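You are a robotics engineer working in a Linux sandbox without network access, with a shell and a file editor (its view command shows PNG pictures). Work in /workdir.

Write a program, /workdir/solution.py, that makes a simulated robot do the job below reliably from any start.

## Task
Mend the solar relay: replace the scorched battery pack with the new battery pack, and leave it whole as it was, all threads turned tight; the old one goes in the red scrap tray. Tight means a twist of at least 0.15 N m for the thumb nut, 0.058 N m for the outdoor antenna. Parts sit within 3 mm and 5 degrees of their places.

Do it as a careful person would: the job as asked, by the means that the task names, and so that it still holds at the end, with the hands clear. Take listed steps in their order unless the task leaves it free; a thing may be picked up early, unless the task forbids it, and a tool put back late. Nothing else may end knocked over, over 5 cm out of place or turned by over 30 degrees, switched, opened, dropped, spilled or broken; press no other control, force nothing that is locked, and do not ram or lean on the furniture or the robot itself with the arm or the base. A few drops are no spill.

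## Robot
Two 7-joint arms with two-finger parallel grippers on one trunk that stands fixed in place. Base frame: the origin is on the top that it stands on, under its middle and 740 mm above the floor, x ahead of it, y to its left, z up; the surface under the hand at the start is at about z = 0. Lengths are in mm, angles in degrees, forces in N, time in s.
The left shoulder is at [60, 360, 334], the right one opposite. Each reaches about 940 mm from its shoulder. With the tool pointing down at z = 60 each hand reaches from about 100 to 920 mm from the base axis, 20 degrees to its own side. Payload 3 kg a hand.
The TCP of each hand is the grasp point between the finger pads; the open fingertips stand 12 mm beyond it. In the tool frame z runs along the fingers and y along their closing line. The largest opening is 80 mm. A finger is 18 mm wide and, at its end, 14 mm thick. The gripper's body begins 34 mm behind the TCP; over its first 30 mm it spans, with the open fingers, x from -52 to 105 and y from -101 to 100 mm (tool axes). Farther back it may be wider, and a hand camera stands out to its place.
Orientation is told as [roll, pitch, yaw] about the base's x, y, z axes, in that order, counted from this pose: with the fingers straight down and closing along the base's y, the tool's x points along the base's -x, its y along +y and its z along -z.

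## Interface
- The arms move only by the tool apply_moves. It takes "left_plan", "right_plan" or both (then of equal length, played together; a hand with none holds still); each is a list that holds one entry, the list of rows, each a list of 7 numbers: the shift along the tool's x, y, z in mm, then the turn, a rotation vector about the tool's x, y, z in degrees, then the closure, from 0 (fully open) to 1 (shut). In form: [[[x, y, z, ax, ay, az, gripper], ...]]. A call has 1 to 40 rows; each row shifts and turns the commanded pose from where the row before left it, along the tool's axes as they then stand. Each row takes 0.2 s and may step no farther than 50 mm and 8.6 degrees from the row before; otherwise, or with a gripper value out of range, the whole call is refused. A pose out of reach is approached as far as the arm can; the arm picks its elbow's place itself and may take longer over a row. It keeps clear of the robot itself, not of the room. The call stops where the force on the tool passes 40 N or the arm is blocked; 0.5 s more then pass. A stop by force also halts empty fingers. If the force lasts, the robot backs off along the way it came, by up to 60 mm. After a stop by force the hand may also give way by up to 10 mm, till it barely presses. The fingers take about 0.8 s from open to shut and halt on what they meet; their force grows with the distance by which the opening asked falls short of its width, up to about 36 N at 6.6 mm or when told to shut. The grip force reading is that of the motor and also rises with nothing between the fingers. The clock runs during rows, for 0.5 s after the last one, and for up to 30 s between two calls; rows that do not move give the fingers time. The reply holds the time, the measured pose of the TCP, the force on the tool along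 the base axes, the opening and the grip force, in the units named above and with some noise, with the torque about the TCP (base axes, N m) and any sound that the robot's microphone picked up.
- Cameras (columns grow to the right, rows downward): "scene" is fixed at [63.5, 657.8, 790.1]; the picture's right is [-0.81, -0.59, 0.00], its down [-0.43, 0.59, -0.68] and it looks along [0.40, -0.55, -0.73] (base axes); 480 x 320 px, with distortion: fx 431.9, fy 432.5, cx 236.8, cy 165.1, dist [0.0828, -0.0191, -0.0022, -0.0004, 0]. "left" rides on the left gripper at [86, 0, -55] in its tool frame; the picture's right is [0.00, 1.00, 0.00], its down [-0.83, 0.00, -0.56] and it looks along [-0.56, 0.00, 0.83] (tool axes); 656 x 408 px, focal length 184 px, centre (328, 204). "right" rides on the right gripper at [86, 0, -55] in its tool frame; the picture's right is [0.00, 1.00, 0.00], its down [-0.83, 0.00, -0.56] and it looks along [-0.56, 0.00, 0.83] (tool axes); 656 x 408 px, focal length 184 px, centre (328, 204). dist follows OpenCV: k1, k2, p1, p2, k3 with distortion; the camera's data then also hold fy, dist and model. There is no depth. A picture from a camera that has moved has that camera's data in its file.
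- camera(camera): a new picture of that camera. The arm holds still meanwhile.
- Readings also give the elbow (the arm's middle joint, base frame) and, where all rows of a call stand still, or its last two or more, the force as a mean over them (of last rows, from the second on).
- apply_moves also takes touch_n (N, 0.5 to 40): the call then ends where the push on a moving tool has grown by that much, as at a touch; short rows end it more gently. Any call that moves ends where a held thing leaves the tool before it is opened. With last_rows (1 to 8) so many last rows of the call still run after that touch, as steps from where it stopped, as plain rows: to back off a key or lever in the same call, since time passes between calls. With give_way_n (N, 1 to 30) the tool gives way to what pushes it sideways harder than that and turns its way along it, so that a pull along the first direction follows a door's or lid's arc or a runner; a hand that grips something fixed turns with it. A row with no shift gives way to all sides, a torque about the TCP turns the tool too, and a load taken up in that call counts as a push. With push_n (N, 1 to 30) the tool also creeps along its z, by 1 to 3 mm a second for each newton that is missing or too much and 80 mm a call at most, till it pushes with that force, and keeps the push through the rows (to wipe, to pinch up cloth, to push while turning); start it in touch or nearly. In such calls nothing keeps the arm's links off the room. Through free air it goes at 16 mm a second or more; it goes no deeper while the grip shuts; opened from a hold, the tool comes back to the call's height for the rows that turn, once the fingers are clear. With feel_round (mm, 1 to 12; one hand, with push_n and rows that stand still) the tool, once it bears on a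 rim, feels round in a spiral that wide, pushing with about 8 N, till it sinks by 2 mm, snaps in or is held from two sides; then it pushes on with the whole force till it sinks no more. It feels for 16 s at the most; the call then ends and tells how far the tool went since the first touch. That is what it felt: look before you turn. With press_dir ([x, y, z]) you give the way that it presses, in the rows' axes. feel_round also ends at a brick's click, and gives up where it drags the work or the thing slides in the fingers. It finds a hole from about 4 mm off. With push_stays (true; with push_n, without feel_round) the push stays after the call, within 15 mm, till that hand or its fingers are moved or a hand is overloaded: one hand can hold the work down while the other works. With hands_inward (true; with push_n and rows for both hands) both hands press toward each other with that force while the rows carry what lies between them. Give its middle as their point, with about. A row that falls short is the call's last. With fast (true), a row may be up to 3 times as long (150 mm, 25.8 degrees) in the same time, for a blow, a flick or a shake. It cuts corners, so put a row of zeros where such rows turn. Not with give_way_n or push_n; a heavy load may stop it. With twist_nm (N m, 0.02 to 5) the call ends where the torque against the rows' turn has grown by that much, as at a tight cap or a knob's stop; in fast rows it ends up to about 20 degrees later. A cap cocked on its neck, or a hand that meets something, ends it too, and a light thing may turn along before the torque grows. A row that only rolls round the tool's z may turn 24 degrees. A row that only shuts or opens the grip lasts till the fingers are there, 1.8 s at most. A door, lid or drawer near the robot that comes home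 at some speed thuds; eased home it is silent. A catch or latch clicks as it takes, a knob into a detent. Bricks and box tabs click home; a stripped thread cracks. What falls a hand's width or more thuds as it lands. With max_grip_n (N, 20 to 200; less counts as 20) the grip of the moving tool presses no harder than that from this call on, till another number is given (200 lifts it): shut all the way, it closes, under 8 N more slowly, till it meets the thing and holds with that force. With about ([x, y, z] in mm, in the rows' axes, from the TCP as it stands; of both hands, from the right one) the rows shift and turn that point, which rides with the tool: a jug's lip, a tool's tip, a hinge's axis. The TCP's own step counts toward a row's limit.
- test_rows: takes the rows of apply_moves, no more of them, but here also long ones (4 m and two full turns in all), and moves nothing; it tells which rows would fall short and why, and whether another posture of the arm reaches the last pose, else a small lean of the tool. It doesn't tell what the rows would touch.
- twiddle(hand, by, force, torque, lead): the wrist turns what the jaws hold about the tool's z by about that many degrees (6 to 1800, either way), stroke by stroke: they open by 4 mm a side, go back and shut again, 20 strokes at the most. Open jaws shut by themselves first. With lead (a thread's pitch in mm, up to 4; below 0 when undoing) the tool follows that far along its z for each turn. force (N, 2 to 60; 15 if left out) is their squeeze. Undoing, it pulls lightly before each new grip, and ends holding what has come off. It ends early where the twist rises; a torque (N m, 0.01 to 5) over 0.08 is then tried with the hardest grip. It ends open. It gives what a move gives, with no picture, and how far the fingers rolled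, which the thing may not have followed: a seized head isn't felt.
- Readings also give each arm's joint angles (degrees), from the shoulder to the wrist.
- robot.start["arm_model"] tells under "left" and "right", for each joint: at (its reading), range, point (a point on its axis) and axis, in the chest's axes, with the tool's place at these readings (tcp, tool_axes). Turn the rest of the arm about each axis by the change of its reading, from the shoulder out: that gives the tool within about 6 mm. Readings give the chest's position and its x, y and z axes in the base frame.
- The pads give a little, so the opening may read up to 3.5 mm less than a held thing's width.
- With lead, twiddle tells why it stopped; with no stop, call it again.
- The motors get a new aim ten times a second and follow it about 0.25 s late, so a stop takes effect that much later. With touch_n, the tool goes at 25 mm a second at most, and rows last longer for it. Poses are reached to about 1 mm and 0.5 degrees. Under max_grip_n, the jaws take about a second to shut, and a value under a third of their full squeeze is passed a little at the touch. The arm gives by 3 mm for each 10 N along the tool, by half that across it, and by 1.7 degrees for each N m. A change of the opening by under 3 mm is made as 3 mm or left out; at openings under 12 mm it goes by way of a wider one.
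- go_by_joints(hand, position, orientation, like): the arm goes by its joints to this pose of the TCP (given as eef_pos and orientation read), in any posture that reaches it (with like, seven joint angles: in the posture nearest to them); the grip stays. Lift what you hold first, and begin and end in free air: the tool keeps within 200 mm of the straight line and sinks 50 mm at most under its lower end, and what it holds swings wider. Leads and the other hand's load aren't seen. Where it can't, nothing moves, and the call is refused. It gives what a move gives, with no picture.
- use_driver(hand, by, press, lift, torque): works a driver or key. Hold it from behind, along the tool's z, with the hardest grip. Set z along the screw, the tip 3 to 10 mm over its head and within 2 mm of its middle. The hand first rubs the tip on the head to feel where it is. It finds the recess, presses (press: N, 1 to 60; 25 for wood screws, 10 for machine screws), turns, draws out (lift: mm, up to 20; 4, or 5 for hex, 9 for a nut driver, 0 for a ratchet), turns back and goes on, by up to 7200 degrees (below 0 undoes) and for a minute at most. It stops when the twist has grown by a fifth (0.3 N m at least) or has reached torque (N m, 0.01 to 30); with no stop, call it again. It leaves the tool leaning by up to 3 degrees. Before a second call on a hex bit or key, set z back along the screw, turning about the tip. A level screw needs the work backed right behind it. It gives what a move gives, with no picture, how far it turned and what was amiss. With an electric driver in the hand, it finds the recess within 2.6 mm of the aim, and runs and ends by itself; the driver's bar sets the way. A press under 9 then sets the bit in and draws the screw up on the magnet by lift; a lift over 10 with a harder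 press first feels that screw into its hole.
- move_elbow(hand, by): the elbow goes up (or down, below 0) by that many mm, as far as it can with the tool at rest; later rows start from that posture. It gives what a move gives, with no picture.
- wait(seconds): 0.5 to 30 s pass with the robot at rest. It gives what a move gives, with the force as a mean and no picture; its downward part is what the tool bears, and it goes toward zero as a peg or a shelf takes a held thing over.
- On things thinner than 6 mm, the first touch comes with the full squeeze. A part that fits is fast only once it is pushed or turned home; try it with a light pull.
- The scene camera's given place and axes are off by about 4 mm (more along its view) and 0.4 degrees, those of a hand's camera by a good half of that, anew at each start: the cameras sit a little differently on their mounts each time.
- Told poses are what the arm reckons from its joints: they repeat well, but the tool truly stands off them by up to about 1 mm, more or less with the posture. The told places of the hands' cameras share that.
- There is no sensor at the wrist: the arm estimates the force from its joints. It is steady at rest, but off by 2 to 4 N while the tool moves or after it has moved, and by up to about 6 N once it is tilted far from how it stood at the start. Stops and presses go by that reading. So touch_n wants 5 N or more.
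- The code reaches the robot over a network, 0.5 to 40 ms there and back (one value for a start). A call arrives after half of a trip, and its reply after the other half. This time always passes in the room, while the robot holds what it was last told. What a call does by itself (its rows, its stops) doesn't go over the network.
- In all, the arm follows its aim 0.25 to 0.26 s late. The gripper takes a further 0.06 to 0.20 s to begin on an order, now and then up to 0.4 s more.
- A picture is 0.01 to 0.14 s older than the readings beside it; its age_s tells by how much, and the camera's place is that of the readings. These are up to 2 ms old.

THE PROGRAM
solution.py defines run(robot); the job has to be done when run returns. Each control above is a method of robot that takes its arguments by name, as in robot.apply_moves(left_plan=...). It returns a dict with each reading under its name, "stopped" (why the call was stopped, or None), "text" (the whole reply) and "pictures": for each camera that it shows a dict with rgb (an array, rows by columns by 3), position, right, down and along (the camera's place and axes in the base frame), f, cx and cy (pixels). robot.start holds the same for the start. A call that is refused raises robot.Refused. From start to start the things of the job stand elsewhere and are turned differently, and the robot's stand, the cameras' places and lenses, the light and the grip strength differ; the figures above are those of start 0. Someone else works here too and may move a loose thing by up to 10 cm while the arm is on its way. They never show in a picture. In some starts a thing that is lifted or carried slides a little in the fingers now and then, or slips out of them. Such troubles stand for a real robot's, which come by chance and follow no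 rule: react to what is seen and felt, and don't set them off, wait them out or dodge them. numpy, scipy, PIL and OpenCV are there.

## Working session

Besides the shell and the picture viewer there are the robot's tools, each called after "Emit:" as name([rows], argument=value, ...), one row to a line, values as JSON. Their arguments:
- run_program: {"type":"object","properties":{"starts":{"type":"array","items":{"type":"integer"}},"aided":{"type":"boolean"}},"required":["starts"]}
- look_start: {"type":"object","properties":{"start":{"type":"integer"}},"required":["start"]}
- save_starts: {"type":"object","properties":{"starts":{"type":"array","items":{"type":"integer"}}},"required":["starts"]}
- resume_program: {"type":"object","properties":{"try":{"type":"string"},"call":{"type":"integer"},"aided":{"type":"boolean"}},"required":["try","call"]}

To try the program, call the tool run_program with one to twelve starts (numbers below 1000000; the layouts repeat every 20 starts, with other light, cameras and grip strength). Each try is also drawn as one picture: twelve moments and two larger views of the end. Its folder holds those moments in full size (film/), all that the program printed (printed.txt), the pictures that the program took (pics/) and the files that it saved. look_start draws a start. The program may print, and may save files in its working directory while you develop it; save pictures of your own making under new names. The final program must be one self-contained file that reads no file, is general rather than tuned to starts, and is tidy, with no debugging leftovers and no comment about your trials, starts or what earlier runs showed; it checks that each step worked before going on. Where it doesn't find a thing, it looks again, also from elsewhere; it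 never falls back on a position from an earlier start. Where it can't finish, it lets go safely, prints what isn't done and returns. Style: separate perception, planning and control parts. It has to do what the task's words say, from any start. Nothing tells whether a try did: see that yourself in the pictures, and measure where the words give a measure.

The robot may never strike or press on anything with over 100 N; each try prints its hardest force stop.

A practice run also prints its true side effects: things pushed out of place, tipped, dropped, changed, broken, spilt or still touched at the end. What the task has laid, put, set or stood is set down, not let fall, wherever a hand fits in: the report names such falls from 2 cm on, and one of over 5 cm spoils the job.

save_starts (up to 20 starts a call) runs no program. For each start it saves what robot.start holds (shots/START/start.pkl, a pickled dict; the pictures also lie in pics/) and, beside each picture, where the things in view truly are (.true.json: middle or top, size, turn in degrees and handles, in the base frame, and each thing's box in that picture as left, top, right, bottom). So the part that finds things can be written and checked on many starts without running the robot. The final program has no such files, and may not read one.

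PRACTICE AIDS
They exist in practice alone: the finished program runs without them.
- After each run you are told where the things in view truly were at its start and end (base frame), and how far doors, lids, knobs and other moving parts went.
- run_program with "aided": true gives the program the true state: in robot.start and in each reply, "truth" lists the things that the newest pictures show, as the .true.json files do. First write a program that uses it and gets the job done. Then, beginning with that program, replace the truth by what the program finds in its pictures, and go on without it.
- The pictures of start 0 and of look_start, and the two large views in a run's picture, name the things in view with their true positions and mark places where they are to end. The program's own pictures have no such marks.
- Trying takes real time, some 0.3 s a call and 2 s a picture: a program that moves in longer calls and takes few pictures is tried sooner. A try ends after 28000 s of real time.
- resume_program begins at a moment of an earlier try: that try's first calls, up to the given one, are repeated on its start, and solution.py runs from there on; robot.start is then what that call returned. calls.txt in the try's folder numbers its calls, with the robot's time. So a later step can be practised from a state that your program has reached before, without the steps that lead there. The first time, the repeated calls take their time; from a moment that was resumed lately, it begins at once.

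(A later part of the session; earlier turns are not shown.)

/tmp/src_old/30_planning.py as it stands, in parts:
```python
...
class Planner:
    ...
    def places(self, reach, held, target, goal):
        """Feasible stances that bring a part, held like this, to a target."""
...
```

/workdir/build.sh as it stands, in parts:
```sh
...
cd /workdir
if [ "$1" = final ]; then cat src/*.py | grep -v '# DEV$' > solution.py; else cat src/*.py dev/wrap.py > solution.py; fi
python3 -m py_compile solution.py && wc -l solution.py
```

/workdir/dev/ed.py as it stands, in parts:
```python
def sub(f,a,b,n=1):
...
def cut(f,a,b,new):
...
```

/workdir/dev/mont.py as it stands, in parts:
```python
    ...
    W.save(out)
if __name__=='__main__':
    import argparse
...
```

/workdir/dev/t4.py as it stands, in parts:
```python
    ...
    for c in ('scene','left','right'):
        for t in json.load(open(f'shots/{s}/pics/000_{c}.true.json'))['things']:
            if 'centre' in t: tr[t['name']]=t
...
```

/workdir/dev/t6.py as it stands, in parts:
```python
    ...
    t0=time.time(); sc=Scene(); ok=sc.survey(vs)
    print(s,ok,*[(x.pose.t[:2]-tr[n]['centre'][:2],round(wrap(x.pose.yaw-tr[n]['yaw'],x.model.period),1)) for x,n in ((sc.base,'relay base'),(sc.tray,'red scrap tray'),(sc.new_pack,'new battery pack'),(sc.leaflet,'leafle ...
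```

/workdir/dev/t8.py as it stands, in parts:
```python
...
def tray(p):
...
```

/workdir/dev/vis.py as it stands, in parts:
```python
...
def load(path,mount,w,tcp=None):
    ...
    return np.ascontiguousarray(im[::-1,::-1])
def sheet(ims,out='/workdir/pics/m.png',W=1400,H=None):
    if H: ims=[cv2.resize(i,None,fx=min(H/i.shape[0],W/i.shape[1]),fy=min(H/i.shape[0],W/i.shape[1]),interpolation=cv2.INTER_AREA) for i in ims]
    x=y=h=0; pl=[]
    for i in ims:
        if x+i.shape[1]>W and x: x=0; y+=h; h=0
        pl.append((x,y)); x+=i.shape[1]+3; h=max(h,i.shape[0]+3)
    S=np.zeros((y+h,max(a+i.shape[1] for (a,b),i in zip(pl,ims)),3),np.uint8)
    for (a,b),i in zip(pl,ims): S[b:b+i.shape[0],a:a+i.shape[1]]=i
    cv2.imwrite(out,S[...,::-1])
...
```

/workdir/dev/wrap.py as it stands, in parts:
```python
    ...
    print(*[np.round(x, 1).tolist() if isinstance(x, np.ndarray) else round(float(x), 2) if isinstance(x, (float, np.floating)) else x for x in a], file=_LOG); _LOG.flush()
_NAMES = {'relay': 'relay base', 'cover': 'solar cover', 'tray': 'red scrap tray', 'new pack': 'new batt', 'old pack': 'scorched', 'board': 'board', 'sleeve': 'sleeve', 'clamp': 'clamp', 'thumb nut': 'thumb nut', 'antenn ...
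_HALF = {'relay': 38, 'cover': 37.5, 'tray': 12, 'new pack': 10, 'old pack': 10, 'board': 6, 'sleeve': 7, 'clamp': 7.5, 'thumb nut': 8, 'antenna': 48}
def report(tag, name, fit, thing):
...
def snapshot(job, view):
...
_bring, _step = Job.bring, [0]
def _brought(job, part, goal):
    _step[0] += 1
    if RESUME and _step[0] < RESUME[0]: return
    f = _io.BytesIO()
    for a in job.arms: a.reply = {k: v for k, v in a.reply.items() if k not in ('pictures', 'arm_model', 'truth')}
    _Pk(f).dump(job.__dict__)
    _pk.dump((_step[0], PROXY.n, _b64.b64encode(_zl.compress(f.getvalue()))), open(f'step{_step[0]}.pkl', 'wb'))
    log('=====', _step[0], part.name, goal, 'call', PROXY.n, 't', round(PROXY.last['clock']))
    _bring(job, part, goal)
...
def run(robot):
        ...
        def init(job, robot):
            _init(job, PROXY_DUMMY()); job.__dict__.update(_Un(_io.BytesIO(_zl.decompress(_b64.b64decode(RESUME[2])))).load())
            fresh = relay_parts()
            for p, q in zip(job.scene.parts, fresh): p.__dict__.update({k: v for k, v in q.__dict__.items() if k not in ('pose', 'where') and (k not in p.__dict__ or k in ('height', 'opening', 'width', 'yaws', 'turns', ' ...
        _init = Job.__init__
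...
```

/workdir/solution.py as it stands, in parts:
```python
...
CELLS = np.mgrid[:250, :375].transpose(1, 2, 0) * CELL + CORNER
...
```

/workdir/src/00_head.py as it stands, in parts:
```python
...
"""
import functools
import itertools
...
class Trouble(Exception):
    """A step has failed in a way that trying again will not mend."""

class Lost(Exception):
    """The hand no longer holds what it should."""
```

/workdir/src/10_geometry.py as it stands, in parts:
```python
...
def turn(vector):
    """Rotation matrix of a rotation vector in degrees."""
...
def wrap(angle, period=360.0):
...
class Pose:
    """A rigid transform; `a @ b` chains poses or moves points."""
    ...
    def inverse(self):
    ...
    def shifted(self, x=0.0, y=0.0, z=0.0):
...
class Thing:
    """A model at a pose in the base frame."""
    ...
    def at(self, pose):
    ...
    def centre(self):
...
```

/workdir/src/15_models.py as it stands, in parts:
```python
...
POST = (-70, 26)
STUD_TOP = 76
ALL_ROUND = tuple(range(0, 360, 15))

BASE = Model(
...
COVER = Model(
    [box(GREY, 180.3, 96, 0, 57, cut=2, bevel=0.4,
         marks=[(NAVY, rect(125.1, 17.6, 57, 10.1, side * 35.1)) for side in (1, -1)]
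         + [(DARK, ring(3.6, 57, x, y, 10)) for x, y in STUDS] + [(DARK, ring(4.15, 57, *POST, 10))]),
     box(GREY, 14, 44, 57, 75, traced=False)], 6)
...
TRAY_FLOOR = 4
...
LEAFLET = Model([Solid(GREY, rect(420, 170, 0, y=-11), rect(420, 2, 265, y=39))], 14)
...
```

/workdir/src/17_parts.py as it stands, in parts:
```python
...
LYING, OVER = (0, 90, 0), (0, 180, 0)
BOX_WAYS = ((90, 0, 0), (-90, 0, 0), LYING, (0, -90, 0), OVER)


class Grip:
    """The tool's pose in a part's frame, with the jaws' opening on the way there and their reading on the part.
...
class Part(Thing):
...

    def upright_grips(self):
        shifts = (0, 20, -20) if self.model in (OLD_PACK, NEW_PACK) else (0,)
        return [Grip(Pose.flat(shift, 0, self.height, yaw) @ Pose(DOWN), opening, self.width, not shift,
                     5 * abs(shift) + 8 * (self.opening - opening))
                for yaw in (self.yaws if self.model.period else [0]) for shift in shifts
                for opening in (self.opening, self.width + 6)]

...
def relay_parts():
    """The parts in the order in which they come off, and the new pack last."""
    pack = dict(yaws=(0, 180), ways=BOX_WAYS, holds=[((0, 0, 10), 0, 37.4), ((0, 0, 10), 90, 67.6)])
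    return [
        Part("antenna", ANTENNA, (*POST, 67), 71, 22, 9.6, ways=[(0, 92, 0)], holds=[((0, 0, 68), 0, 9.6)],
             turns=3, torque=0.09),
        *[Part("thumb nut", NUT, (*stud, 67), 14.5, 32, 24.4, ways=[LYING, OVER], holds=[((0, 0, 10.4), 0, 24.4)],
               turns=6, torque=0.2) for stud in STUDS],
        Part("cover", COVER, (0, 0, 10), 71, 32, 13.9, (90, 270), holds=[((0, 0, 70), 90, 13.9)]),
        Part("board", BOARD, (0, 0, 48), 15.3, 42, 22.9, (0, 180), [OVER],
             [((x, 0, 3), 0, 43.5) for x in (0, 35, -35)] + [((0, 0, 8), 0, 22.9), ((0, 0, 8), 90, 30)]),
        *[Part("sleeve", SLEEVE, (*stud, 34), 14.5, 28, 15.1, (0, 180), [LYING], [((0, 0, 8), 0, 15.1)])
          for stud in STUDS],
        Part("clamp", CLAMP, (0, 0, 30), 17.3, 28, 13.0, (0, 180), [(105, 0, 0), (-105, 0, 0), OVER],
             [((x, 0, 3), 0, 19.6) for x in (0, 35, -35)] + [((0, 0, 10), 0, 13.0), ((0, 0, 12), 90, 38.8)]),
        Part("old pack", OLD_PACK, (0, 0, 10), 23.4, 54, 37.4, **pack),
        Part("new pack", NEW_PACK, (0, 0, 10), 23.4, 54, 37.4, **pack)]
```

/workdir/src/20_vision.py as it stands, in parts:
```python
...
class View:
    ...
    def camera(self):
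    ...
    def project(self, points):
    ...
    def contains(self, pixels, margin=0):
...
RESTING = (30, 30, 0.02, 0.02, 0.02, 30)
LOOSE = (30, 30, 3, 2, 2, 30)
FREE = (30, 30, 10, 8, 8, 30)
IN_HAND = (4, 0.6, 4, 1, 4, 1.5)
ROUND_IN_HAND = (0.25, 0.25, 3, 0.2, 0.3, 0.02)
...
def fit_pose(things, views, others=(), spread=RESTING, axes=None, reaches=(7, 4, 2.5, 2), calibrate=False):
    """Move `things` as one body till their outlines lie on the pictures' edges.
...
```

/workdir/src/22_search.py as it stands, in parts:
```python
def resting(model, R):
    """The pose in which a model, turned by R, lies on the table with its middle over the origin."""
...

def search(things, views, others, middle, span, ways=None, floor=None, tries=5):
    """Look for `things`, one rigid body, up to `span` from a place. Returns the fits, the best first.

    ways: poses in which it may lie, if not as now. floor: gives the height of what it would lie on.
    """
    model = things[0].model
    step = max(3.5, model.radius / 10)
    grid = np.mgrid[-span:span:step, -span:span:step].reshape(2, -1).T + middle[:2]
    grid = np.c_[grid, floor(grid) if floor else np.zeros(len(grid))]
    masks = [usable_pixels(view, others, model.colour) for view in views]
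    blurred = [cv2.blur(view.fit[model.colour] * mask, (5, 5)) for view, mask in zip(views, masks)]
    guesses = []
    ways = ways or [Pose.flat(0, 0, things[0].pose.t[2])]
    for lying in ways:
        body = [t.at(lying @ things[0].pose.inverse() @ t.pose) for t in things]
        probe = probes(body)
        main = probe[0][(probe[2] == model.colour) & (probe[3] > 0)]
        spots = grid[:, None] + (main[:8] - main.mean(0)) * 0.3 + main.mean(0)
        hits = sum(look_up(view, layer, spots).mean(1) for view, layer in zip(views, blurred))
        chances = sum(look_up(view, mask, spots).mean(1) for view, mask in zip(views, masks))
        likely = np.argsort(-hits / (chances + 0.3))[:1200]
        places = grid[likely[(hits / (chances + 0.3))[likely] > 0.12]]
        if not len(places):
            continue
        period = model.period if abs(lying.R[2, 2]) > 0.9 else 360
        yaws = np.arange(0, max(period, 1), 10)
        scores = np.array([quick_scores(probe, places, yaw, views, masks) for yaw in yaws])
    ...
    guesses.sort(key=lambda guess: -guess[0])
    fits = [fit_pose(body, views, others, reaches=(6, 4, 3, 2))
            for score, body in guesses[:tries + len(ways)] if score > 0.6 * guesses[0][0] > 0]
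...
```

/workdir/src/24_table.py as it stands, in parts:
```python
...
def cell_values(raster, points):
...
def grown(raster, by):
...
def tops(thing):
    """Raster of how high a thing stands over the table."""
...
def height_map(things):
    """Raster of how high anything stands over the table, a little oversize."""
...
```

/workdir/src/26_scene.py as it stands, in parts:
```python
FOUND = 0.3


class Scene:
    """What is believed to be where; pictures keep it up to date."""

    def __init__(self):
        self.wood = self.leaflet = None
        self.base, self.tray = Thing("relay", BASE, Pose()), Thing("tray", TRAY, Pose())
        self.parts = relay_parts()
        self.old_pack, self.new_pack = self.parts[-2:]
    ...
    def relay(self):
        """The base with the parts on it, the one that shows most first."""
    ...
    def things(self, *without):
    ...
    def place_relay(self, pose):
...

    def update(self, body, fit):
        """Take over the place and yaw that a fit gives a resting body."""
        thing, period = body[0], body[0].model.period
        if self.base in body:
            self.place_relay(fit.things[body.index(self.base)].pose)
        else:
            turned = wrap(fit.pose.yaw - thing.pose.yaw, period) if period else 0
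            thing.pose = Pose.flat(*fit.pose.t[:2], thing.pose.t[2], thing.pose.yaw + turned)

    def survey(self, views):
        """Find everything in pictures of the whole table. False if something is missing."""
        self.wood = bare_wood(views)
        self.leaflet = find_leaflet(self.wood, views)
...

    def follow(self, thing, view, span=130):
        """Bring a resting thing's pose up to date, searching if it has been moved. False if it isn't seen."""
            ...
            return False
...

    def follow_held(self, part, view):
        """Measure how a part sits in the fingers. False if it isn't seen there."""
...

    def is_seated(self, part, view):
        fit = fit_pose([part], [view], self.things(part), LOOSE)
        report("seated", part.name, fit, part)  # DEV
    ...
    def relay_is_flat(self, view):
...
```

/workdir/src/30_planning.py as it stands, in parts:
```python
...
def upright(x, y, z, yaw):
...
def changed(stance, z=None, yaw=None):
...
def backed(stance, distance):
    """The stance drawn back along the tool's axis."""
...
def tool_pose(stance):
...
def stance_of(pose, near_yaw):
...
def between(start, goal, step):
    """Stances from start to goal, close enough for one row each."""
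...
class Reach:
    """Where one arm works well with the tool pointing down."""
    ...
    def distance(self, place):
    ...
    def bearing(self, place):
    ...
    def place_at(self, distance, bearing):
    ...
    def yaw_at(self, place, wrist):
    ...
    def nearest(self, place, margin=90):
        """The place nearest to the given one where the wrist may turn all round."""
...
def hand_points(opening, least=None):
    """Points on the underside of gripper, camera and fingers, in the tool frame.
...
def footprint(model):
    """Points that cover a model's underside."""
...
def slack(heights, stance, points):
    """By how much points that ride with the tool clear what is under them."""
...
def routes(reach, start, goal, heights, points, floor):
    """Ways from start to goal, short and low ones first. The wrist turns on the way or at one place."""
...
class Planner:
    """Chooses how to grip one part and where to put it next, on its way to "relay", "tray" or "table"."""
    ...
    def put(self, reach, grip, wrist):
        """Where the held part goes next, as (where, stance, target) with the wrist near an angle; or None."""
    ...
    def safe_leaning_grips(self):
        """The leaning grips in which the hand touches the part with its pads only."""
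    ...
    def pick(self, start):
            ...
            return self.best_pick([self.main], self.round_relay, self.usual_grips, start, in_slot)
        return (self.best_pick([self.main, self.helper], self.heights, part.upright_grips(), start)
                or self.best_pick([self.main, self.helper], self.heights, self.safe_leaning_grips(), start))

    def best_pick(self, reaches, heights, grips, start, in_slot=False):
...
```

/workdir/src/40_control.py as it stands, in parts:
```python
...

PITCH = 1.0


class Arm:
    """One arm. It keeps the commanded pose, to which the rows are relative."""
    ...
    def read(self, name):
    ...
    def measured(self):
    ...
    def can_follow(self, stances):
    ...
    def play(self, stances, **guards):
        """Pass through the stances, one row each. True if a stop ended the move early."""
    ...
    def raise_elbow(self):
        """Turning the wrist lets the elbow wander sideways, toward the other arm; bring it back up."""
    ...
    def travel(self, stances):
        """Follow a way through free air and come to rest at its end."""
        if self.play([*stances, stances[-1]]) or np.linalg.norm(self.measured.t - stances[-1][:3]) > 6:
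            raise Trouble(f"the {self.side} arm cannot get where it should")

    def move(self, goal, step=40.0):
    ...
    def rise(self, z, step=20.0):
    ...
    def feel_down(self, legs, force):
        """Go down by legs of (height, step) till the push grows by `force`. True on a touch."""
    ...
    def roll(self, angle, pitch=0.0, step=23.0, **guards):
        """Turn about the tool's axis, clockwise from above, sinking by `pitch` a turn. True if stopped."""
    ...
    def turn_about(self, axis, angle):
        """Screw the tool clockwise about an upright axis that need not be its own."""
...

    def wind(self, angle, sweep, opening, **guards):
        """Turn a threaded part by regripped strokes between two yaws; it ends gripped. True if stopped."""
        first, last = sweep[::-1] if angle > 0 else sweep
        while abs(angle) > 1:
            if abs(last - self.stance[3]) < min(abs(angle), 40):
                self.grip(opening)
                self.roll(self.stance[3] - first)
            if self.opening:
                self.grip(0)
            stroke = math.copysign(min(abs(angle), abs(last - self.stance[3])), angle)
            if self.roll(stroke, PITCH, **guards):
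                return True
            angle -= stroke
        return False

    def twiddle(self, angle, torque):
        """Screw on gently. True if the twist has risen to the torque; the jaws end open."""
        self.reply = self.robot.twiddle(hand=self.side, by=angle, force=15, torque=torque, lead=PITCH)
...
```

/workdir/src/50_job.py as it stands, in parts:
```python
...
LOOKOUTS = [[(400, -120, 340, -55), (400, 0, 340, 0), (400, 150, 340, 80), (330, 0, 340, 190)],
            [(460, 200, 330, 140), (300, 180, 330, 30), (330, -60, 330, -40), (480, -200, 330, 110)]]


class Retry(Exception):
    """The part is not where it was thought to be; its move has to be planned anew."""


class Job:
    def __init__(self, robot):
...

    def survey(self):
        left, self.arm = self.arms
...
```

```bash
cd /workdir && cat > /tmp/e9.py <<'EOF'
exec(open('dev/ed.py').read())
A='src/17_parts.py'
sub(A,"def upright_grips(self):","def upright_grips(self, proper=True):")
sub(A,"self.width, not shift,","self.width, proper and not shift,")
sub(A,"dict(yaws=(0, 180), ways=BOX_WAYS, holds","dict(yaws=(0, 180), holds")
sub(A,'23.4, 54, 37.4, **pack),','23.4, 54, 37.4, ways=[(90, 0, 0), LYING], **pack),')
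sub(A,'23.4, 54, 37.4, **pack)]','23.4, 54, 37.4,\n             ways=[(90, 0, 0), (-90, 0, 0), LYING, (0, -90, 0), OVER], **pack)]')
sub(A,"BOX_WAYS = ((90, 0, 0), (-90, 0, 0), LYING, (0, -90, 0), OVER)\n","")
sub('src/30_planning.py',"""        return (self.best_pick([self.main, self.helper], self.heights, part.upright_grips(), start)
                or self.best_pick([self.main, self.helper], self.heights, self.safe_leaning_grips(), start))""",
"""        reaches = [self.main, self.helper]
        return (self.best_pick(reaches, self.heights, part.upright_grips(part.where == "table"), start)
                or self.best_pick(reaches, self.heights, self.safe_leaning_grips(), start))""")
S='src/22_search.py'
cut(S,"def search(","    masks = [usable",'''def square(middle, span, step):
    """Places on the table round a middle."""
    grid = np.mgrid[-span:span:step, -span:span:step].reshape(2, -1).T + middle[:2]
    return np.c_[grid, np.zeros(len(grid))]


def search(things, views, others, middle, span, ways=None, lift=None, spread=RESTING, tries=5):
    """Look for `things`, one rigid body, up to `span` from a place. Returns the fits, the best first.

    ways: poses in which it may lie, if not as now. lift: raises places on the table to where it may rest.
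    """
    model = things[0].model
    step = max(3.5, model.radius / 10)
    grid = lift(square(middle, span, step)) if lift else square(middle, span, step)
''')
sub(S,"fits = [fit_pose(body, views, others, reaches=(6, 4, 3, 2))","fits = [fit_pose(body, views, others, spread, reaches=(6, 4, 3, 2))")
sub(S,"period = model.period if abs(lying.R[2, 2]) > 0.9 else 360","period = model.period if abs(lying.R[2, 2]) > 0.99 else 360")
N='src/26_scene.py'
cut(N,"    def update(","    def survey(",'''    def update(self, body, fit):
        """Take over the place and yaw that a fit gives a resting body."""
        thing, period = body[0], body[0].model.period
        if self.base in body:
            self.place_relay(fit.things[body.index(self.base)].pose)
        elif thing.pose.tilt > 1:
            thing.pose = fit.pose
        else:
            turned = wrap(fit.pose.yaw - thing.pose.yaw, period) if period else 0
            thing.pose = Pose.flat(*fit.pose.t[:2], thing.pose.t[2], thing.pose.yaw + turned)

''')
cut(N,"    def follow(","    def is_seated",'''    def follow(self, thing, views, span=130):
        """Bring a resting thing's pose up to date, searching if it has been moved. False if it isn't seen."""
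        body = self.relay() if thing in self.relay() else [thing]
        others = self.things(*body)
        fit = fit_pose(body, views, others)
        if body == [self.new_pack] and thing.pose.tilt < 1:
            fit = best(fit, fit_pose([thing.at(fit.pose @ Pose.flat(0, 0, 0, 180))], views, others))
        if not is_sure(fit) and span and thing.pose.tilt < 1:
            log("  weak", thing.name, fit.quality)  # DEV
            fit = best(fit, *search(body, views, others, body[0].pose.t, span))
        report("follow", body[0].name, fit, body[0])  # DEV
        if fit.quality < FOUND:
            return False
        self.update(body, fit)
        return True

    def follow_held(self, part, view):
        """Measure how a part sits in the fingers; it is left as believed where the picture doesn't tell."""
        others, axes = self.things(part), view.hand.pose.R
        spread = IN_HAND if part.model.period else ROUND_IN_HAND
        fit = fit_pose([part], [view], others, spread, axes)
        if fit.edges < 0.65:
            log("  weak held", part.name, fit.quality, fit.edges)  # DEV
            slid = best(*[fit_pose([part.at(part.pose.shifted(z=-z))], [view], others, spread, axes) for z in (4, 8, 13)])
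            fit = slid if slid.quality > 1.2 * fit.quality else fit
        report("held", part.name, fit, part)  # DEV
        if fit.edges > 0.5 and fit.area > 0.3:
            part.pose = fit.pose

    def locate(self, part, views, middle, span):
        """Find a part however it has come to lie. False if it isn't seen."""
        others = self.things(part)
        surface = np.max([tops(thing) for thing in others if thing is not self.leaflet], axis=0)
        props = grown(surface, part.model.radius)

        def on_surface(places):
            return places + np.outer(cell_values(surface, places), (0, 0, 1))

        def on_props(places):
            return np.vstack([places[cell_values(props, places) > z] + (0, 0, z) for z in range(0, 80, 8)])

        ways = [resting(part.model, way) for way in part.ways]
        homes = [self.base.pose @ part.slot.shifted(z=part.turns * PITCH) @ Pose.flat(0, 0, 0, yaw) for yaw in (0, 180)]
        fits = [fit_pose([part.at(home)], views, others, LOOSE) for home in homes]
        fit = best(*fits, *search([part], views, others, middle, span, ways, on_surface))
        loosened = fit_pose(fit.things, views, others, FREE)
        log("  locate", part.name, fit.quality, fit.pose.t, fit.pose.tilt, "free", loosened.quality, loosened.pose.tilt)  # DEV
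        if best(fit, loosened).quality < 0.6 and len(on_props(square(middle, span, 8))):
            tips = [(0, 0, 0), (22, 0, 0), (-22, 0, 0), (0, 22, 0), (0, -22, 0), (0, 45, 0), (0, -45, 0)]
            ways = [resting(part.model, turn(tip) @ way) for way in part.ways for tip in tips]
            loosened = best(loosened, *search([part], views, others, middle, span, ways, on_props, FREE))
        if loosened.quality > 1.12 * fit.quality + 0.02:
            fit = loosened
        report("locate", part.name, fit, part)  # DEV
        if fit.quality < FOUND:
            return False
        self.settle(part, fit.pose)
        return True

    def settle(self, part, pose):
        """Note a part's pose, turned as little as its symmetry allows, and tell from it where the part is."""
        if part.model.period == 180:
            pose = min(pose, pose @ Pose.flat(0, 0, 0, 180), key=lambda p: -p.R[:, 0] @ part.pose.R[:, 0])
        elif not part.model.period and 3 < pose.tilt < 177:
            pose = pose @ Pose.flat(0, 0, 0, math.degrees(math.atan2(pose.R[2, 1], pose.R[2, 0])))
        in_slot = (self.base.pose @ part.slot).inverse() @ pose
        in_tray = self.tray.pose.inverse() @ pose @ part.model.centre
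        turned = abs(wrap(in_slot.yaw, 180)) if part.model.period else 0
        if np.linalg.norm(in_slot.t[:2]) < 3.5 and max(in_slot.tilt, turned) < 6 and pose.t[2] < STUD_TOP:
            part.where = "studs"
        elif part is self.old_pack and (np.abs(in_tray) < (62, 42, 26)).all() and abs(wrap(pose.tilt, 90)) < 12:
            part.where = "tray"
        else:
            part.where = "table" if pose.tilt < 1 and abs(pose.t[2]) < 1 else "astray"
        part.pose = pose
        log("  settled", part.where, pose.t, pose.tilt)  # DEV

''')
sub(N,"FOUND = 0.3\n",'''FOUND = 0.3


def best(*fits):
    return max(fits, key=lambda fit: fit.quality)


def is_sure(fit):
    return fit.quality > 0.5 or (fit.quality > FOUND and fit.edges > 0.7)
''')
sub(N,"def is_seated(self, part, view):\n        fit = fit_pose([part], [view],","def is_seated(self, part, views):\n        fit = fit_pose([part], views,")
sub('src/40_control.py',"PITCH = 1.0\n\n\n","\n")
sub('src/15_models.py',"STUD_TOP = 76\n","STUD_TOP = 76\nPITCH = 1.0\n")
sub('src/00_head.py','class Lost(','''class Retry(Exception):
    """Something is not as it was thought to be; the move has to be planned anew."""


class Lost(''')
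C='src/40_control.py'
sub(C,'''            raise Trouble(f"the {self.side} arm cannot get where it should")''','''            self.reach.refused.append(stances[-1])
            raise Blocked()''')
sub('src/00_head.py','class Lost(','''class Blocked(Exception):
    """The arm was stopped on a way that should have been free."""


class Lost(''')
cut(C,"    def wind(","    def twiddle(",'''    def wind(self, angle, sweep, opening, **guards):
        """Turn a threaded part by regripped strokes between two yaws. Returns the angle that a stop left undone."""
        first, last = sweep[::-1] if angle > 0 else sweep
        while abs(angle) > 1:
            if abs(last - self.stance[3]) < min(abs(angle), 40):
                self.grip(opening)
                self.roll(self.stance[3] - first)
            if self.opening:
                self.grip(0)
            yaw = self.stance[3]
            stopped = self.roll(math.copysign(min(abs(angle), abs(last - yaw)), angle), PITCH, **guards)
            angle -= yaw - self.stance[3]
            if stopped:
                return angle
        return 0

''')
J='src/50_job.py'
cut(J,"class Retry(",None,'''SEARCH_PLACES = [(380, 0), (330, 280), (330, -280), (560, 250), (560, -250)]


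class Job:
    def __init__(self, robot):
        self.arms = [Arm(robot, "left"), Arm(robot, "right")]
        self.arm = self.main = self.helper = None
        self.scene = Scene()
        self.load = self.grip = None

    # ----- getting about -----

    def go(self, goal, clearance=0.0, then=None):
        """Travel to a stance, or as far above it as the things below demand, if the arm can go on to `then`."""
        arm, heights = self.arm, height_map(self.scene.things(self.load))
        points = hand_points(round(max(arm.width, arm.opening)), 0)
        floor = max(130, min(arm.stance[2], goal[2]))
        if self.load:
            points = np.vstack([points, self.grip.pose.inverse() @ self.load.model.corners,
                                self.grip.pose.inverse() @ footprint(self.load.model)])
            floor = 28 - (points @ tool_pose(goal).R[2]).min()
        goal = changed(goal, z=goal[2] + max(0, clearance - slack(heights, goal, points)))
        onward = [] if then is None else between(goal, then, 25)
        place = arm.reach.place_at(480, arm.reach.bearing(arm.stance))
        for target in (goal, upright(*place, 200, arm.reach.yaw_at(place, -45)), goal):
            arm.raise_elbow()
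            ways = routes(arm.reach, arm.stance, target, heights, points, floor)
            way = next((way for way in ways if arm.can_follow(way + onward * (target is goal))), None)
            if way:
                arm.travel(way)
                if target is goal:
                    return
            log("   way refused" if not way else "   via neutral")  # DEV
        arm.reach.refused.append(goal if then is None else then)
        raise Retry()

    def use(self, arm):
        """Let this arm work and the other rest."""
        if arm is not self.arm:
            self.go(self.arm.reach.rest)
            self.arm.raise_elbow()
            self.arm = arm
        if not arm.mount.known:
            self.calibrate()

    # ----- looking -----

    def look(self):
        if self.load:
            self.load.pose = self.arm.measured @ self.grip.pose.inverse()
        view = self.arm.look()
        snapshot(self, view)  # DEV
        return view

    def look_round(self, place, heights, wrists=(-165, -45, 75)):
        """Pictures of a place from several sides, as far as the arm can take them."""
        reach, views = self.arm.reach, []
        place = reach.nearest(place)
        wrists = sorted(wrists, reverse=bool(reach.wrist(self.arm.stance) > -45))
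        for wrist, z in zip(wrists, itertools.cycle(heights)):
            with contextlib.suppress(Retry):
                self.go(upright(*place, z, reach.yaw_at(place, wrist)), 25)
                views.append(self.look())
        return views or [self.look()]

    def survey(self):
        left, self.arm = self.arms
        for arm in self.arms:
            arm.rise(360, 40)
        left.move(left.reach.rest)
        views = []
        for lookouts in LOOKOUTS:
            for lookout in lookouts:
                self.arm.move(upright(*lookout))
                views.append(self.look())
            if self.scene.survey(views):
                return
        raise Trouble("relay, new pack, tray and leaflet were not all found")

    def calibrate(self):
        """Look at the relay from all sides to learn how the camera sits."""
        for _ in range(3):
            views = self.look_round(self.scene.base.centre, (300, 205), (-180, -90, 0, 90))
            if self.scene.calibrate(views):
                return
            self.arm.mount.error = Pose()
            self.scene.follow(self.scene.base, views, 200)
        raise Trouble("the relay does not look as it should")

    def find(self, thing, near):
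        """Look for a thing from several sides, first round a place and then all over the table."""
        scene = self.scene
        for place in [near, *SEARCH_PLACES]:
            views = self.look_round(place, (210,))
            scene.review(views, thing)
            if thing not in scene.parts or thing.where == "relay":
                if scene.follow(thing, views, 260):
                    return
            elif scene.locate(thing, views, place, 260):
                if scene.locate(thing, self.look_round(thing.centre, (thing.centre[2] + 90,)), thing.centre, 40):
                    return
                thing.where = None
        raise Trouble(f"the {thing.name} is not to be found")

    def see(self, thing, view):
        """Update a thing from a picture; if it has gone from its place, find it and plan anew."""
        before = thing.pose
        if not self.scene.follow(thing, [view]):
            self.find(thing, thing.centre)
            raise Retry()
        moved = before.inverse() @ thing.pose
        if np.linalg.norm(moved.t) > 12 or abs(moved.yaw) > 12:
            raise Retry()

    # ----- taking -----

    def pick(self, part, stance, grip):
        arm, in_slot = self.arm, part.where in ("relay", "studs")
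        if in_slot and part.turns:
            stance = changed(stance, yaw=self.sweep(part, stance)[0])
        on_part = part.pose.inverse() @ tool_pose(stance)
        arm.opening = grip.opening
        self.go(backed(stance, 45), 15, stance)
        self.see(part, self.look())
        stance = stance_of(part.pose @ on_part, stance[3])
        ready = backed(stance, 45)
        arm.move(ready)
        before = part.pose
        if arm.play(between(ready, stance, 5), touch_n=7) and np.linalg.norm(arm.measured.t - stance[:3]) > 2.5:
            log("   pick blocked", arm.measured.t - stance[:3])  # DEV
            arm.reach.refused.append(stance)
        elif part.where == "astray" or (self.scene.follow(part, [self.look()], 0)
                                        and np.linalg.norm(part.pose.t - before.t) < 2.5):
            arm.grip(0)
            if abs(arm.width - grip.width) < 2.5:
                return self.take_up(part, grip)
            log("   pick missed", arm.width)  # DEV
            arm.grip(grip.opening)
        arm.move(ready, 15)
        if part.where == "astray":
            self.find(part, part.centre)
        raise Retry()

    def take_up(self, part, grip):
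        """Free a gripped part from where it is."""
        arm, where = self.arm, part.where
        if where in ("relay", "studs") and part.turns:
            self.unscrew(part, part.turns if where == "relay" else 0)
        self.load, self.grip, part.where = part, grip, "hand"
        if where in ("relay", "studs"):
            arm.rise(STUD_TOP + part.height + 12, 12)
        elif where == "astray":
            arm.rise(arm.stance[2] + 25, 8)

    def sweep(self, part, stance):
        """The widest span of yaws through which the hand can turn at a stance."""
        reach, planner = self.arm.reach, self.planner(part, "table")
        spans = [[]]
        for yaw in sorted(reach.yaw_at(stance, np.linspace(reach.WRIST[0] + 3, reach.WRIST[1] - 3, 30))):
            if planner.stance(reach, tool_pose(changed(stance, yaw=yaw)), planner.round_relay, part.opening) is None:
                spans.append([])
            else:
                spans[-1].append(yaw)
        span = max(spans, key=len)
        if len(span) < 5:
            raise Trouble(f"there is no room to turn the {part.name}")
        return span[0], span[-1]

    def unscrew(self, part, turns):
        """Turn the gripped part off its thread, and see that the relay stays behind when it is raised."""
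        arm, scene, where = self.arm, self.scene, part.where
        sweep = self.sweep(part, arm.stance)
        yaw = scene.base.pose.yaw
        arm.roll(-25, PITCH, 5)
        if scene.follow(scene.base, [self.look()], 0) and abs(wrap(scene.base.pose.yaw - yaw)) > 15:
            raise Trouble(f"the relay turns along with the {part.name}")
        for angle in [370 * turns + 130] + [360] * (2 + part.turns - turns):
            arm.wind(-angle, sweep, part.opening)
            low = arm.stance
            arm.rise(low[2] + 6, 2)
            part.where = None
            flat = scene.relay_is_flat(self.look())
            part.where = where
            if flat:
                return
            arm.move(low, 2)
        raise Trouble(f"the {part.name} does not come off")

    # ----- putting -----

    def aim(self, part, host, place, yaw):
        """Look how the part is held and where its host is; returns the stance for the part's place on the host."""
        view = self.look()
        if abs(self.arm.width - self.grip.width) > 4:
            raise Lost()
        self.scene.follow_held(part, view)
        grip = self.grip
        self.grip = Grip(part.pose.inverse() @ view.hand.pose, grip.opening, grip.width, grip.proper)
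        log("   in hand", self.grip.pose.inverse().t, stance_of(self.grip.pose, 0)[3:])  # DEV
        if host:
            self.see(host, view)
        return stance_of((host.pose @ place if host else place) @ self.grip.pose, yaw)

    def let_go(self, part, pose, where):
        part.pose, part.where, self.load = pose, where, None
        self.arm.grip(min(80, self.grip.width + 8))

    def lay(self, part, where, stance, target):
        """Set the held part down on the table or in the tray."""
        arm, scene = self.arm, self.scene
        host = scene.tray if where == "tray" else None
        place = host.pose.inverse() @ target if host else target
        self.go(stance, 55 if host else 25, stance)
        top = arm.stance[2]
        for _ in range(2):
            stance = self.aim(part, host, place, stance[3])
            arm.move(changed(stance, z=top))
            touched = arm.feel_down([(stance[2] + 6, 5), (stance[2] - 10, 1.5)], 5)
            log("   touch", touched, arm.measured.t[2] - stance[2])  # DEV
            if touched and arm.measured.t[2] < stance[2] + 4.5:
                break
            arm.rise(top)
        else:
            arm.reach.refused.append(stance)
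            scene.review(self.look_round(target.t, (210,)), part)
            raise Retry()
        pose = settled(part, tool_pose(stance) @ self.grip.pose.inverse(), TRAY_FLOOR if host else 0)
        self.let_go(part, pose, where if host or pose.tilt < 1 else "astray")
        arm.move(backed(arm.stance, 45), 20)
        self.see(part, self.look())

    def fit(self, part, stance, target):
        """Put the held part into its slot in the relay."""
        arm, scene = self.arm, self.scene
        place = scene.base.pose.inverse() @ target
        over = STUD_TOP + 12 - part.slot.t[2]
        self.go(changed(stance, z=stance[2] + over), 0, stance)
        for aside in (0, 0, 1.5, -1.5, 3, -3):
            stance = self.aim(part, scene.base, place, stance[3])
            stance[:2] += aside * tool_pose(stance).R[:2, 0]
            arm.move(changed(stance, z=stance[2] + over - 6))
            seat = stance[2] + part.turns * PITCH
            entry = stance[2] + (10 if part.model is COVER else over - 12)
            legs = [(entry + 4, 5), (max(entry - 4, seat + 5), 2), (seat + 5, 5), (seat - 6, 1.5)]
            touched = arm.feel_down(legs, 5 if part.turns else 6)
            log("   touch", touched, arm.measured.t[2] - seat, arm.measured.t - stance[:3])  # DEV
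            if touched and arm.measured.t[2] < seat + 2.2:
                break
            arm.rise(stance[2] + over, 8)
        else:
            self.grip.proper = False
            raise Retry()
        if part is scene.new_pack:
            self.snap_in()
        if part.turns:
            self.screw_on(part)
        self.let_go(part, scene.base.pose @ part.slot, "relay")
        arm.rise(max(STUD_TOP, part.pose.t[2] + part.model.height) + 25, 12)
        self.check_seat(part)

    def snap_in(self):
        """Press the held pack till it is heard to snap home."""
        arm = self.arm
        for force in (22, 9):
            if "snap" not in arm.heard:
                arm.feel_down([(arm.stance[2] - 14, 1)], force)
        log("   snap", arm.heard)  # DEV
        arm.move(changed(arm.stance, z=arm.measured.t[2]), 2)

    def check_seat(self, part):
        scene = self.scene
        for views in (lambda: [self.look()], lambda: self.look_round(part.centre, (part.centre[2] + 110,))):
            views = views()
            if scene.follow(scene.base, views) and scene.is_seated(part, views):
                return
        log("NOT SEATED", part.name)  # DEV
        part.where = None
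        self.find(part, part.centre)
        raise Retry()

    def centre_on(self, part, turns_left):
        """With open jaws, look where the relay has drifted and get over the part again. Returns the drift in yaw."""
        arm, scene = self.arm, self.scene
        yaw = scene.base.pose.yaw
        arm.grip(part.opening)
        scene.follow(scene.base, [self.look()], 0)
        arm.move(upright(*scene.base.pose @ part.slot @ (0, 0, turns_left * PITCH + part.height), arm.stance[3]), 3)
        return abs(wrap(scene.base.pose.yaw - yaw))

    def screw_on(self, part):
        """Run the part down its thread by long strokes, and tighten it by feel."""
        arm, scene = self.arm, self.scene
        arm.turn_about((scene.base.pose @ part.slot).t, 80)
        self.let_go(part, scene.base.pose @ part.slot, None)
        left = 360 * (part.turns - 0.6) - 80
        while self.centre_on(part, 0.6 + left / 360) < 8 and left > 1:
            left = arm.wind(left, self.sweep(part, arm.stance), part.opening, twist_nm=0.24)
        arm.roll(arm.stance[3] - np.mean(self.sweep(part, arm.stance)))
        if not any(arm.twiddle(900, part.torque) for _ in range(2)):
            raise Trouble(f"the {part.name} does not get tight")
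        arm.grip(0)
        arm.roll(8, step=2)

    # ----- the repair -----

    def planner(self, part, goal):
        return Planner(self.scene, part, goal, self.main.reach, self.helper.reach)

    def choose_arms(self):
        def drawback(arm):
            reach, scene = arm.reach, self.scene
            relay, *others = [reach.distance(thing.centre) for thing in (scene.base, scene.new_pack, scene.tray)]
            return (max(0, 400 - relay, relay - 680) / 10 + abs(relay - 520) / 500
                    + sum(not reach.NEAR + 15 < distance < reach.FAR - 15 for distance in others))

        self.main, self.helper = sorted(self.arms, key=drawback)

    def make_room(self, part):
        """Move the nearest laid part that can be moved away from one that cannot be gripped."""
        near = [other for other in self.scene.parts if other is not part and other.where in ("table", "astray")]
        for other in sorted(near, key=lambda other: np.linalg.norm(other.centre - part.centre) - other.model.radius):
            if np.linalg.norm(other.centre - part.centre) < 170 and self.planner(other, "table").pick(self.arm.stance):
                return self.bring(other, "table", 6)
        raise Trouble(f"there is no way to grip the {part.name}")

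    def advance(self, part, goal):
        """Take the part up or put it down. True once it has been put at its goal."""
        planner = self.planner(part, goal)
        if not self.load:
            choice = planner.pick(self.arm.stance)
            if choice is None:
                self.make_room(part)
                return False
            reach, stance, grip = choice
            log("  plan pick", part.where, reach is self.main.reach, stance, grip.cost, grip.width)  # DEV
            self.use(self.main if reach is self.main.reach else self.helper)
            self.pick(part, stance, grip)
            return False
        reach = self.arm.reach
        wrist = -45 + 60 * reach.sign if goal == "relay" and part.turns else reach.wrist(self.arm.stance)
        choice = planner.put(reach, self.grip, wrist)
        if choice is None:
            raise Trouble(f"there is no place for the {part.name}")
        where, stance, target = choice
        log("  plan put", where, stance, target.tilt)  # DEV
        if where == "relay":
            self.fit(part, stance, target)
        else:
            self.lay(part, where, stance, target)
        return part.where == goal

    def bring(self, part, goal, moves=24):
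        """Get a part to the relay, the tray or a free spot on the table."""
        for arm in self.arms:
            arm.reach.refused, arm.heard = [], ""
        mishap = None
        for _ in range(moves):
            try:
                if mishap:
                    self.recover(part, mishap)
                    mishap = None
                if part.where == goal == "tray" or self.advance(part, goal):
                    return
            except Retry:
                log("RETRY", part.name)  # DEV
            except (Lost, Blocked) as exception:
                log(type(exception).__name__.upper(), part.name)  # DEV
                mishap = exception
        raise Trouble(f"the {part.name} could not be moved")

    def recover(self, part, mishap):
        """After a part has slipped out or the arm has run into something, see how things lie."""
        arm, near = self.arm, self.arm.stance[:3]
        if isinstance(mishap, Lost):
            if self.load:
                part.pose = arm.measured @ self.grip.pose.inverse()
            self.load = part.where = None
            arm.grip(part.opening)
        arm.rise(min(near[2] + 60, 260))
        if part.where is None:
            self.find(part, near)
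        else:
            self.scene.review(self.look_round(near, (210,)), self.load)

    def mend(self):
        scene = self.scene
        self.survey()
        self.choose_arms()
        self.use(self.main)
        in_the_way = scene.parts[:-2]
        for part in in_the_way:
            self.bring(part, "table")
        self.bring(scene.old_pack, "tray")
        for part in [scene.new_pack, *reversed(in_the_way)]:
            self.bring(part, "relay")
        self.arm.rise(300, 40)
        self.look()


def run(robot):
    job = Job(robot)
    try:
        job.mend()
        print("The relay is mended.")
    except Trouble as trouble:
        print(f"Not done: {trouble}.")
        log("TROUBLE", str(trouble))  # DEV
''')
sub(J,"(480, -200, 330, 110)]]\n\n\nSEARCH","(480, -200, 330, 110)]]\nSEARCH")
sub('src/00_head.py',"import functools","import contextlib\nimport functools")
sub(N,"    def follow_held(",'''    def review(self, views, missing):
        """Update all resting things that these pictures show well, but for a missing one."""
        for thing in [self.base, self.tray, *[part for part in self.parts if part.where == "table"]]:
            if thing is not missing and sum(np.linalg.norm(view.camera.t - thing.centre) < 380
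                                            and view.contains(view.project(thing.centre), 30) for view in views) > 1:
                self.follow(thing, views)

    def follow_held(''')
sub(N,"def is_sure(",'''def settled(part, pose, floor):
    """The pose in which a part comes to rest on a floor if it is let go a little tipped."""
    way = max(part.ways, key=lambda way: way[2] @ pose.R[2])
    yaw = Pose(pose.R @ way.T).yaw
    return Pose.flat(*(pose @ part.model.centre)[:2], floor, yaw) @ resting(part.model, way)


def is_sure(''')
sub('dev/wrap.py',"def _brought(job, part, goal):\n","def _brought(job, part, goal, *a):\n    if a: log('== make room', part.name); return _bring(job, part, goal, *a)\n")
cut('dev/wrap.py',"k in ('height', 'opening'","))})","k in ('height', 'opening', 'width', 'yaws', 'turns', 'torque', 'ways', 'holds'")
EOF
python3 /tmp/e9.py; ./build.sh dev; cat > dev/plan.py <<'EOF'
import json,glob,time,sys
for f in sorted(glob.glob('src/*.py')): exec(open(f).read())
def log(*a): pass
np.set_printoptions(precision=0,suppress=True)
EXTRA={(2,'red scrap tray'):(330,-200,-90),(18,'red scrap tray'):(291,-341,-60),(19,'new battery pack'):(147,80,-10)}
def layout(s):
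    tr={}
    for c in ('scene','left','right'):
        for t in json.load(open(f'shots/{s}/pics/000_{c}.true.json'))['things']:
            if 'centre' in t: tr[t['name']]=(*t['centre'][:2],t['yaw'])
    P=lambda n:(lambda v:Pose.flat(v[0],v[1],0,v[2]))(tr.get(n) or EXTRA[s,n])
    sc=Scene(); sc.leaflet=Thing('leaflet',LEAFLET,P('leaflet')); sc.tray.pose=P('red scrap tray'); sc.new_pack.pose=P('new battery pack'); sc.place_relay(P('relay base'))
    sc.wood=(height_map(sc.things())==0)&(CELLS[...,1]>-430)&(CELLS[...,0]>0)
    return sc
class A:
    def __init__(s,side): s.reach=Reach(side); s.side=side; s.stance=s.reach.rest
def job(s):
    j=Job.__new__(Job); j.scene=layout(s); j.arms=[A('left'),A('right')]; j.choose_arms(); j.arm=j.main; return j
def sim(j,p,g):
    out=''
    for k in range(5):
        c=j.planner(p,g).pick(j.main.stance)
        if c is None: return out+f' NOPICK({p.name},{g})'
        r,st,gr=c
        if p.turns and p.where=='relay': sw=j.sweep(p,st); out+=f' sw{sw[1]-sw[0]:.0f}'
        p.where='hand'; c=j.planner(p,g).put(r,gr,r.wrist(st))
        if c is None: return out+f' NOPUT({p.name},{g})'
        w,s2,t=c
        if w!=g or r is not j.main.reach or gr.cost or t.tilt>1: out+=f" [{p.name}>{w} {'M' if r is j.main.reach else 'H'} c{gr.cost:.0f} w{gr.width} lean{st[4:]}{s2[4:]} t{t.tilt:.0f}]"
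        elif g=='table': out+=f' {np.linalg.norm(t.t-j.scene.base.pose.t):.0f}'
        p.pose=t if w=='relay' else settled(p,t,4*(w=='tray')); p.where=w if p.pose.tilt<1 else 'astray'
        if p.where==g: return out
    return out+' LOOP'
def one(s):
    j=job(s); sc=j.scene; out=f'{s} {j.main.side}'; t0=time.time()
    for p,g in [(p,'table') for p in sc.parts[:-2]]+[(sc.old_pack,'tray')]+[(p,'relay') for p in [sc.new_pack]+sc.parts[:-2][::-1]]:
        out+=sim(j,p,g)
        if p is sc.old_pack:
            h=height_map(sc.things()); im=cv2.applyColorMap(np.uint8(np.clip(np.sqrt(h)*16,0,255)),cv2.COLORMAP_JET)[20:215,50:310][::-1,::-1]; im=cv2.putText(im.copy(),str(s),(5,190),0,.6,(255,255,255),2)
    return out+f' {time.time()-t0:.1f}s',im
if __name__=='__main__':
    from multiprocessing import Pool
    R=Pool(4).map(one,range(20)); ims=[r[1] for r in R]; print('\n'.join(r[0] for r in R))
    cv2.imwrite('pics/m.png',np.vstack([np.hstack(ims[i:i+5]) for i in range(0,20,5)]))
EOF
nproc; time python3 dev/plan.py
```

```text
1911 solution.py
2
0 right sw284 133 sw284 154 sw284 154 298 150 161 167 209 9.0s
1 right sw284 162 sw284 143 sw284 166 260 187 107 217 271 7.6s
2 right sw284 144 sw284 140 sw284 171 278 154 116 214 253 9.0s
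3 right sw108 164 sw284 182 sw284 173 257 188 140 238 442 9.3s
4 right sw284 134 sw108 156 sw284 171 335 238 163 234 234 8.2s
5 right sw284 138 sw284 159 sw284 164 159 165 136 152 232 [new pack>table H c0 w37.4 lean[-0.  0.][-0.  0.] t0] 11.2s
6 right sw284 134 sw284 164 sw284 164 277 241 120 101 184 [new pack>table M c100 w37.4 lean[-0.  0.][-0.  0.] t0] 9.2s
7 left sw284 129 sw284 158 sw284 164 524 207 171 106 235 [old pack>tray M c0 w37.4 lean[-0.  0.][ -0. -16.] t16] 9.0s
8 right sw284 134 sw284 153 sw284 167 231 271 141 142 294 [new pack>table M c0 w37.4 lean[-0.  0.][-0.  0.] t0] 8.7s
9 left sw284 134 sw284 155 sw284 166 326 213 153 149 153 [new pack>table H c0 w37.4 lean[-0.  0.][-0.  0.] t0] 10.3s
10 left sw284 175 sw284 141 sw284 128 370 196 155 98 174 8.2s
11 right sw284 129 sw284 121 sw284 157 208 172 140 156 257 [new pack>table M c100 w37.4 lean[-0.  0.][-0.  0.] t0] 8.8s
12 right sw284 140 sw284 132 sw284 166 484 206 152 204 282 8.8s
13 right sw284 135 sw284 154 sw284 167 234 149 112 159 249 9.0s
14 left sw284 144 sw284 129 sw284 151 223 273 121 147 273 9.0s
15 right sw284 175 sw284 167 sw284 169 264 177 144 107 261 [new pack>table M c100 w37.4 lean[-0.  0.][-0.  0.] t0] 9.8s
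16 left sw284 136 sw284 165 sw284 167 384 195 132 101 222 5.2s
17 right sw284 144 sw284 130 sw284 163 256 188 99 119 178 [old pack>tray M c0 w37.4 lean[-0.  0.][-0. 16.] t16] 4.1s
18 right sw284 136 sw284 164 sw284 178 261 231 141 178 119 [old pack>table M c0 w37.4 lean[-0.  0.][-0.  0.] t0] [old pack>tray H c0 w37.4 lean[-0.  0.][-0.  0.] t0] 5.9s
19 right sw284 167 sw284 163 sw284 169 312 401 98 107 313 4.2s
real	0m46.602s
user	1m28.265s
sys	0m2.647s
```

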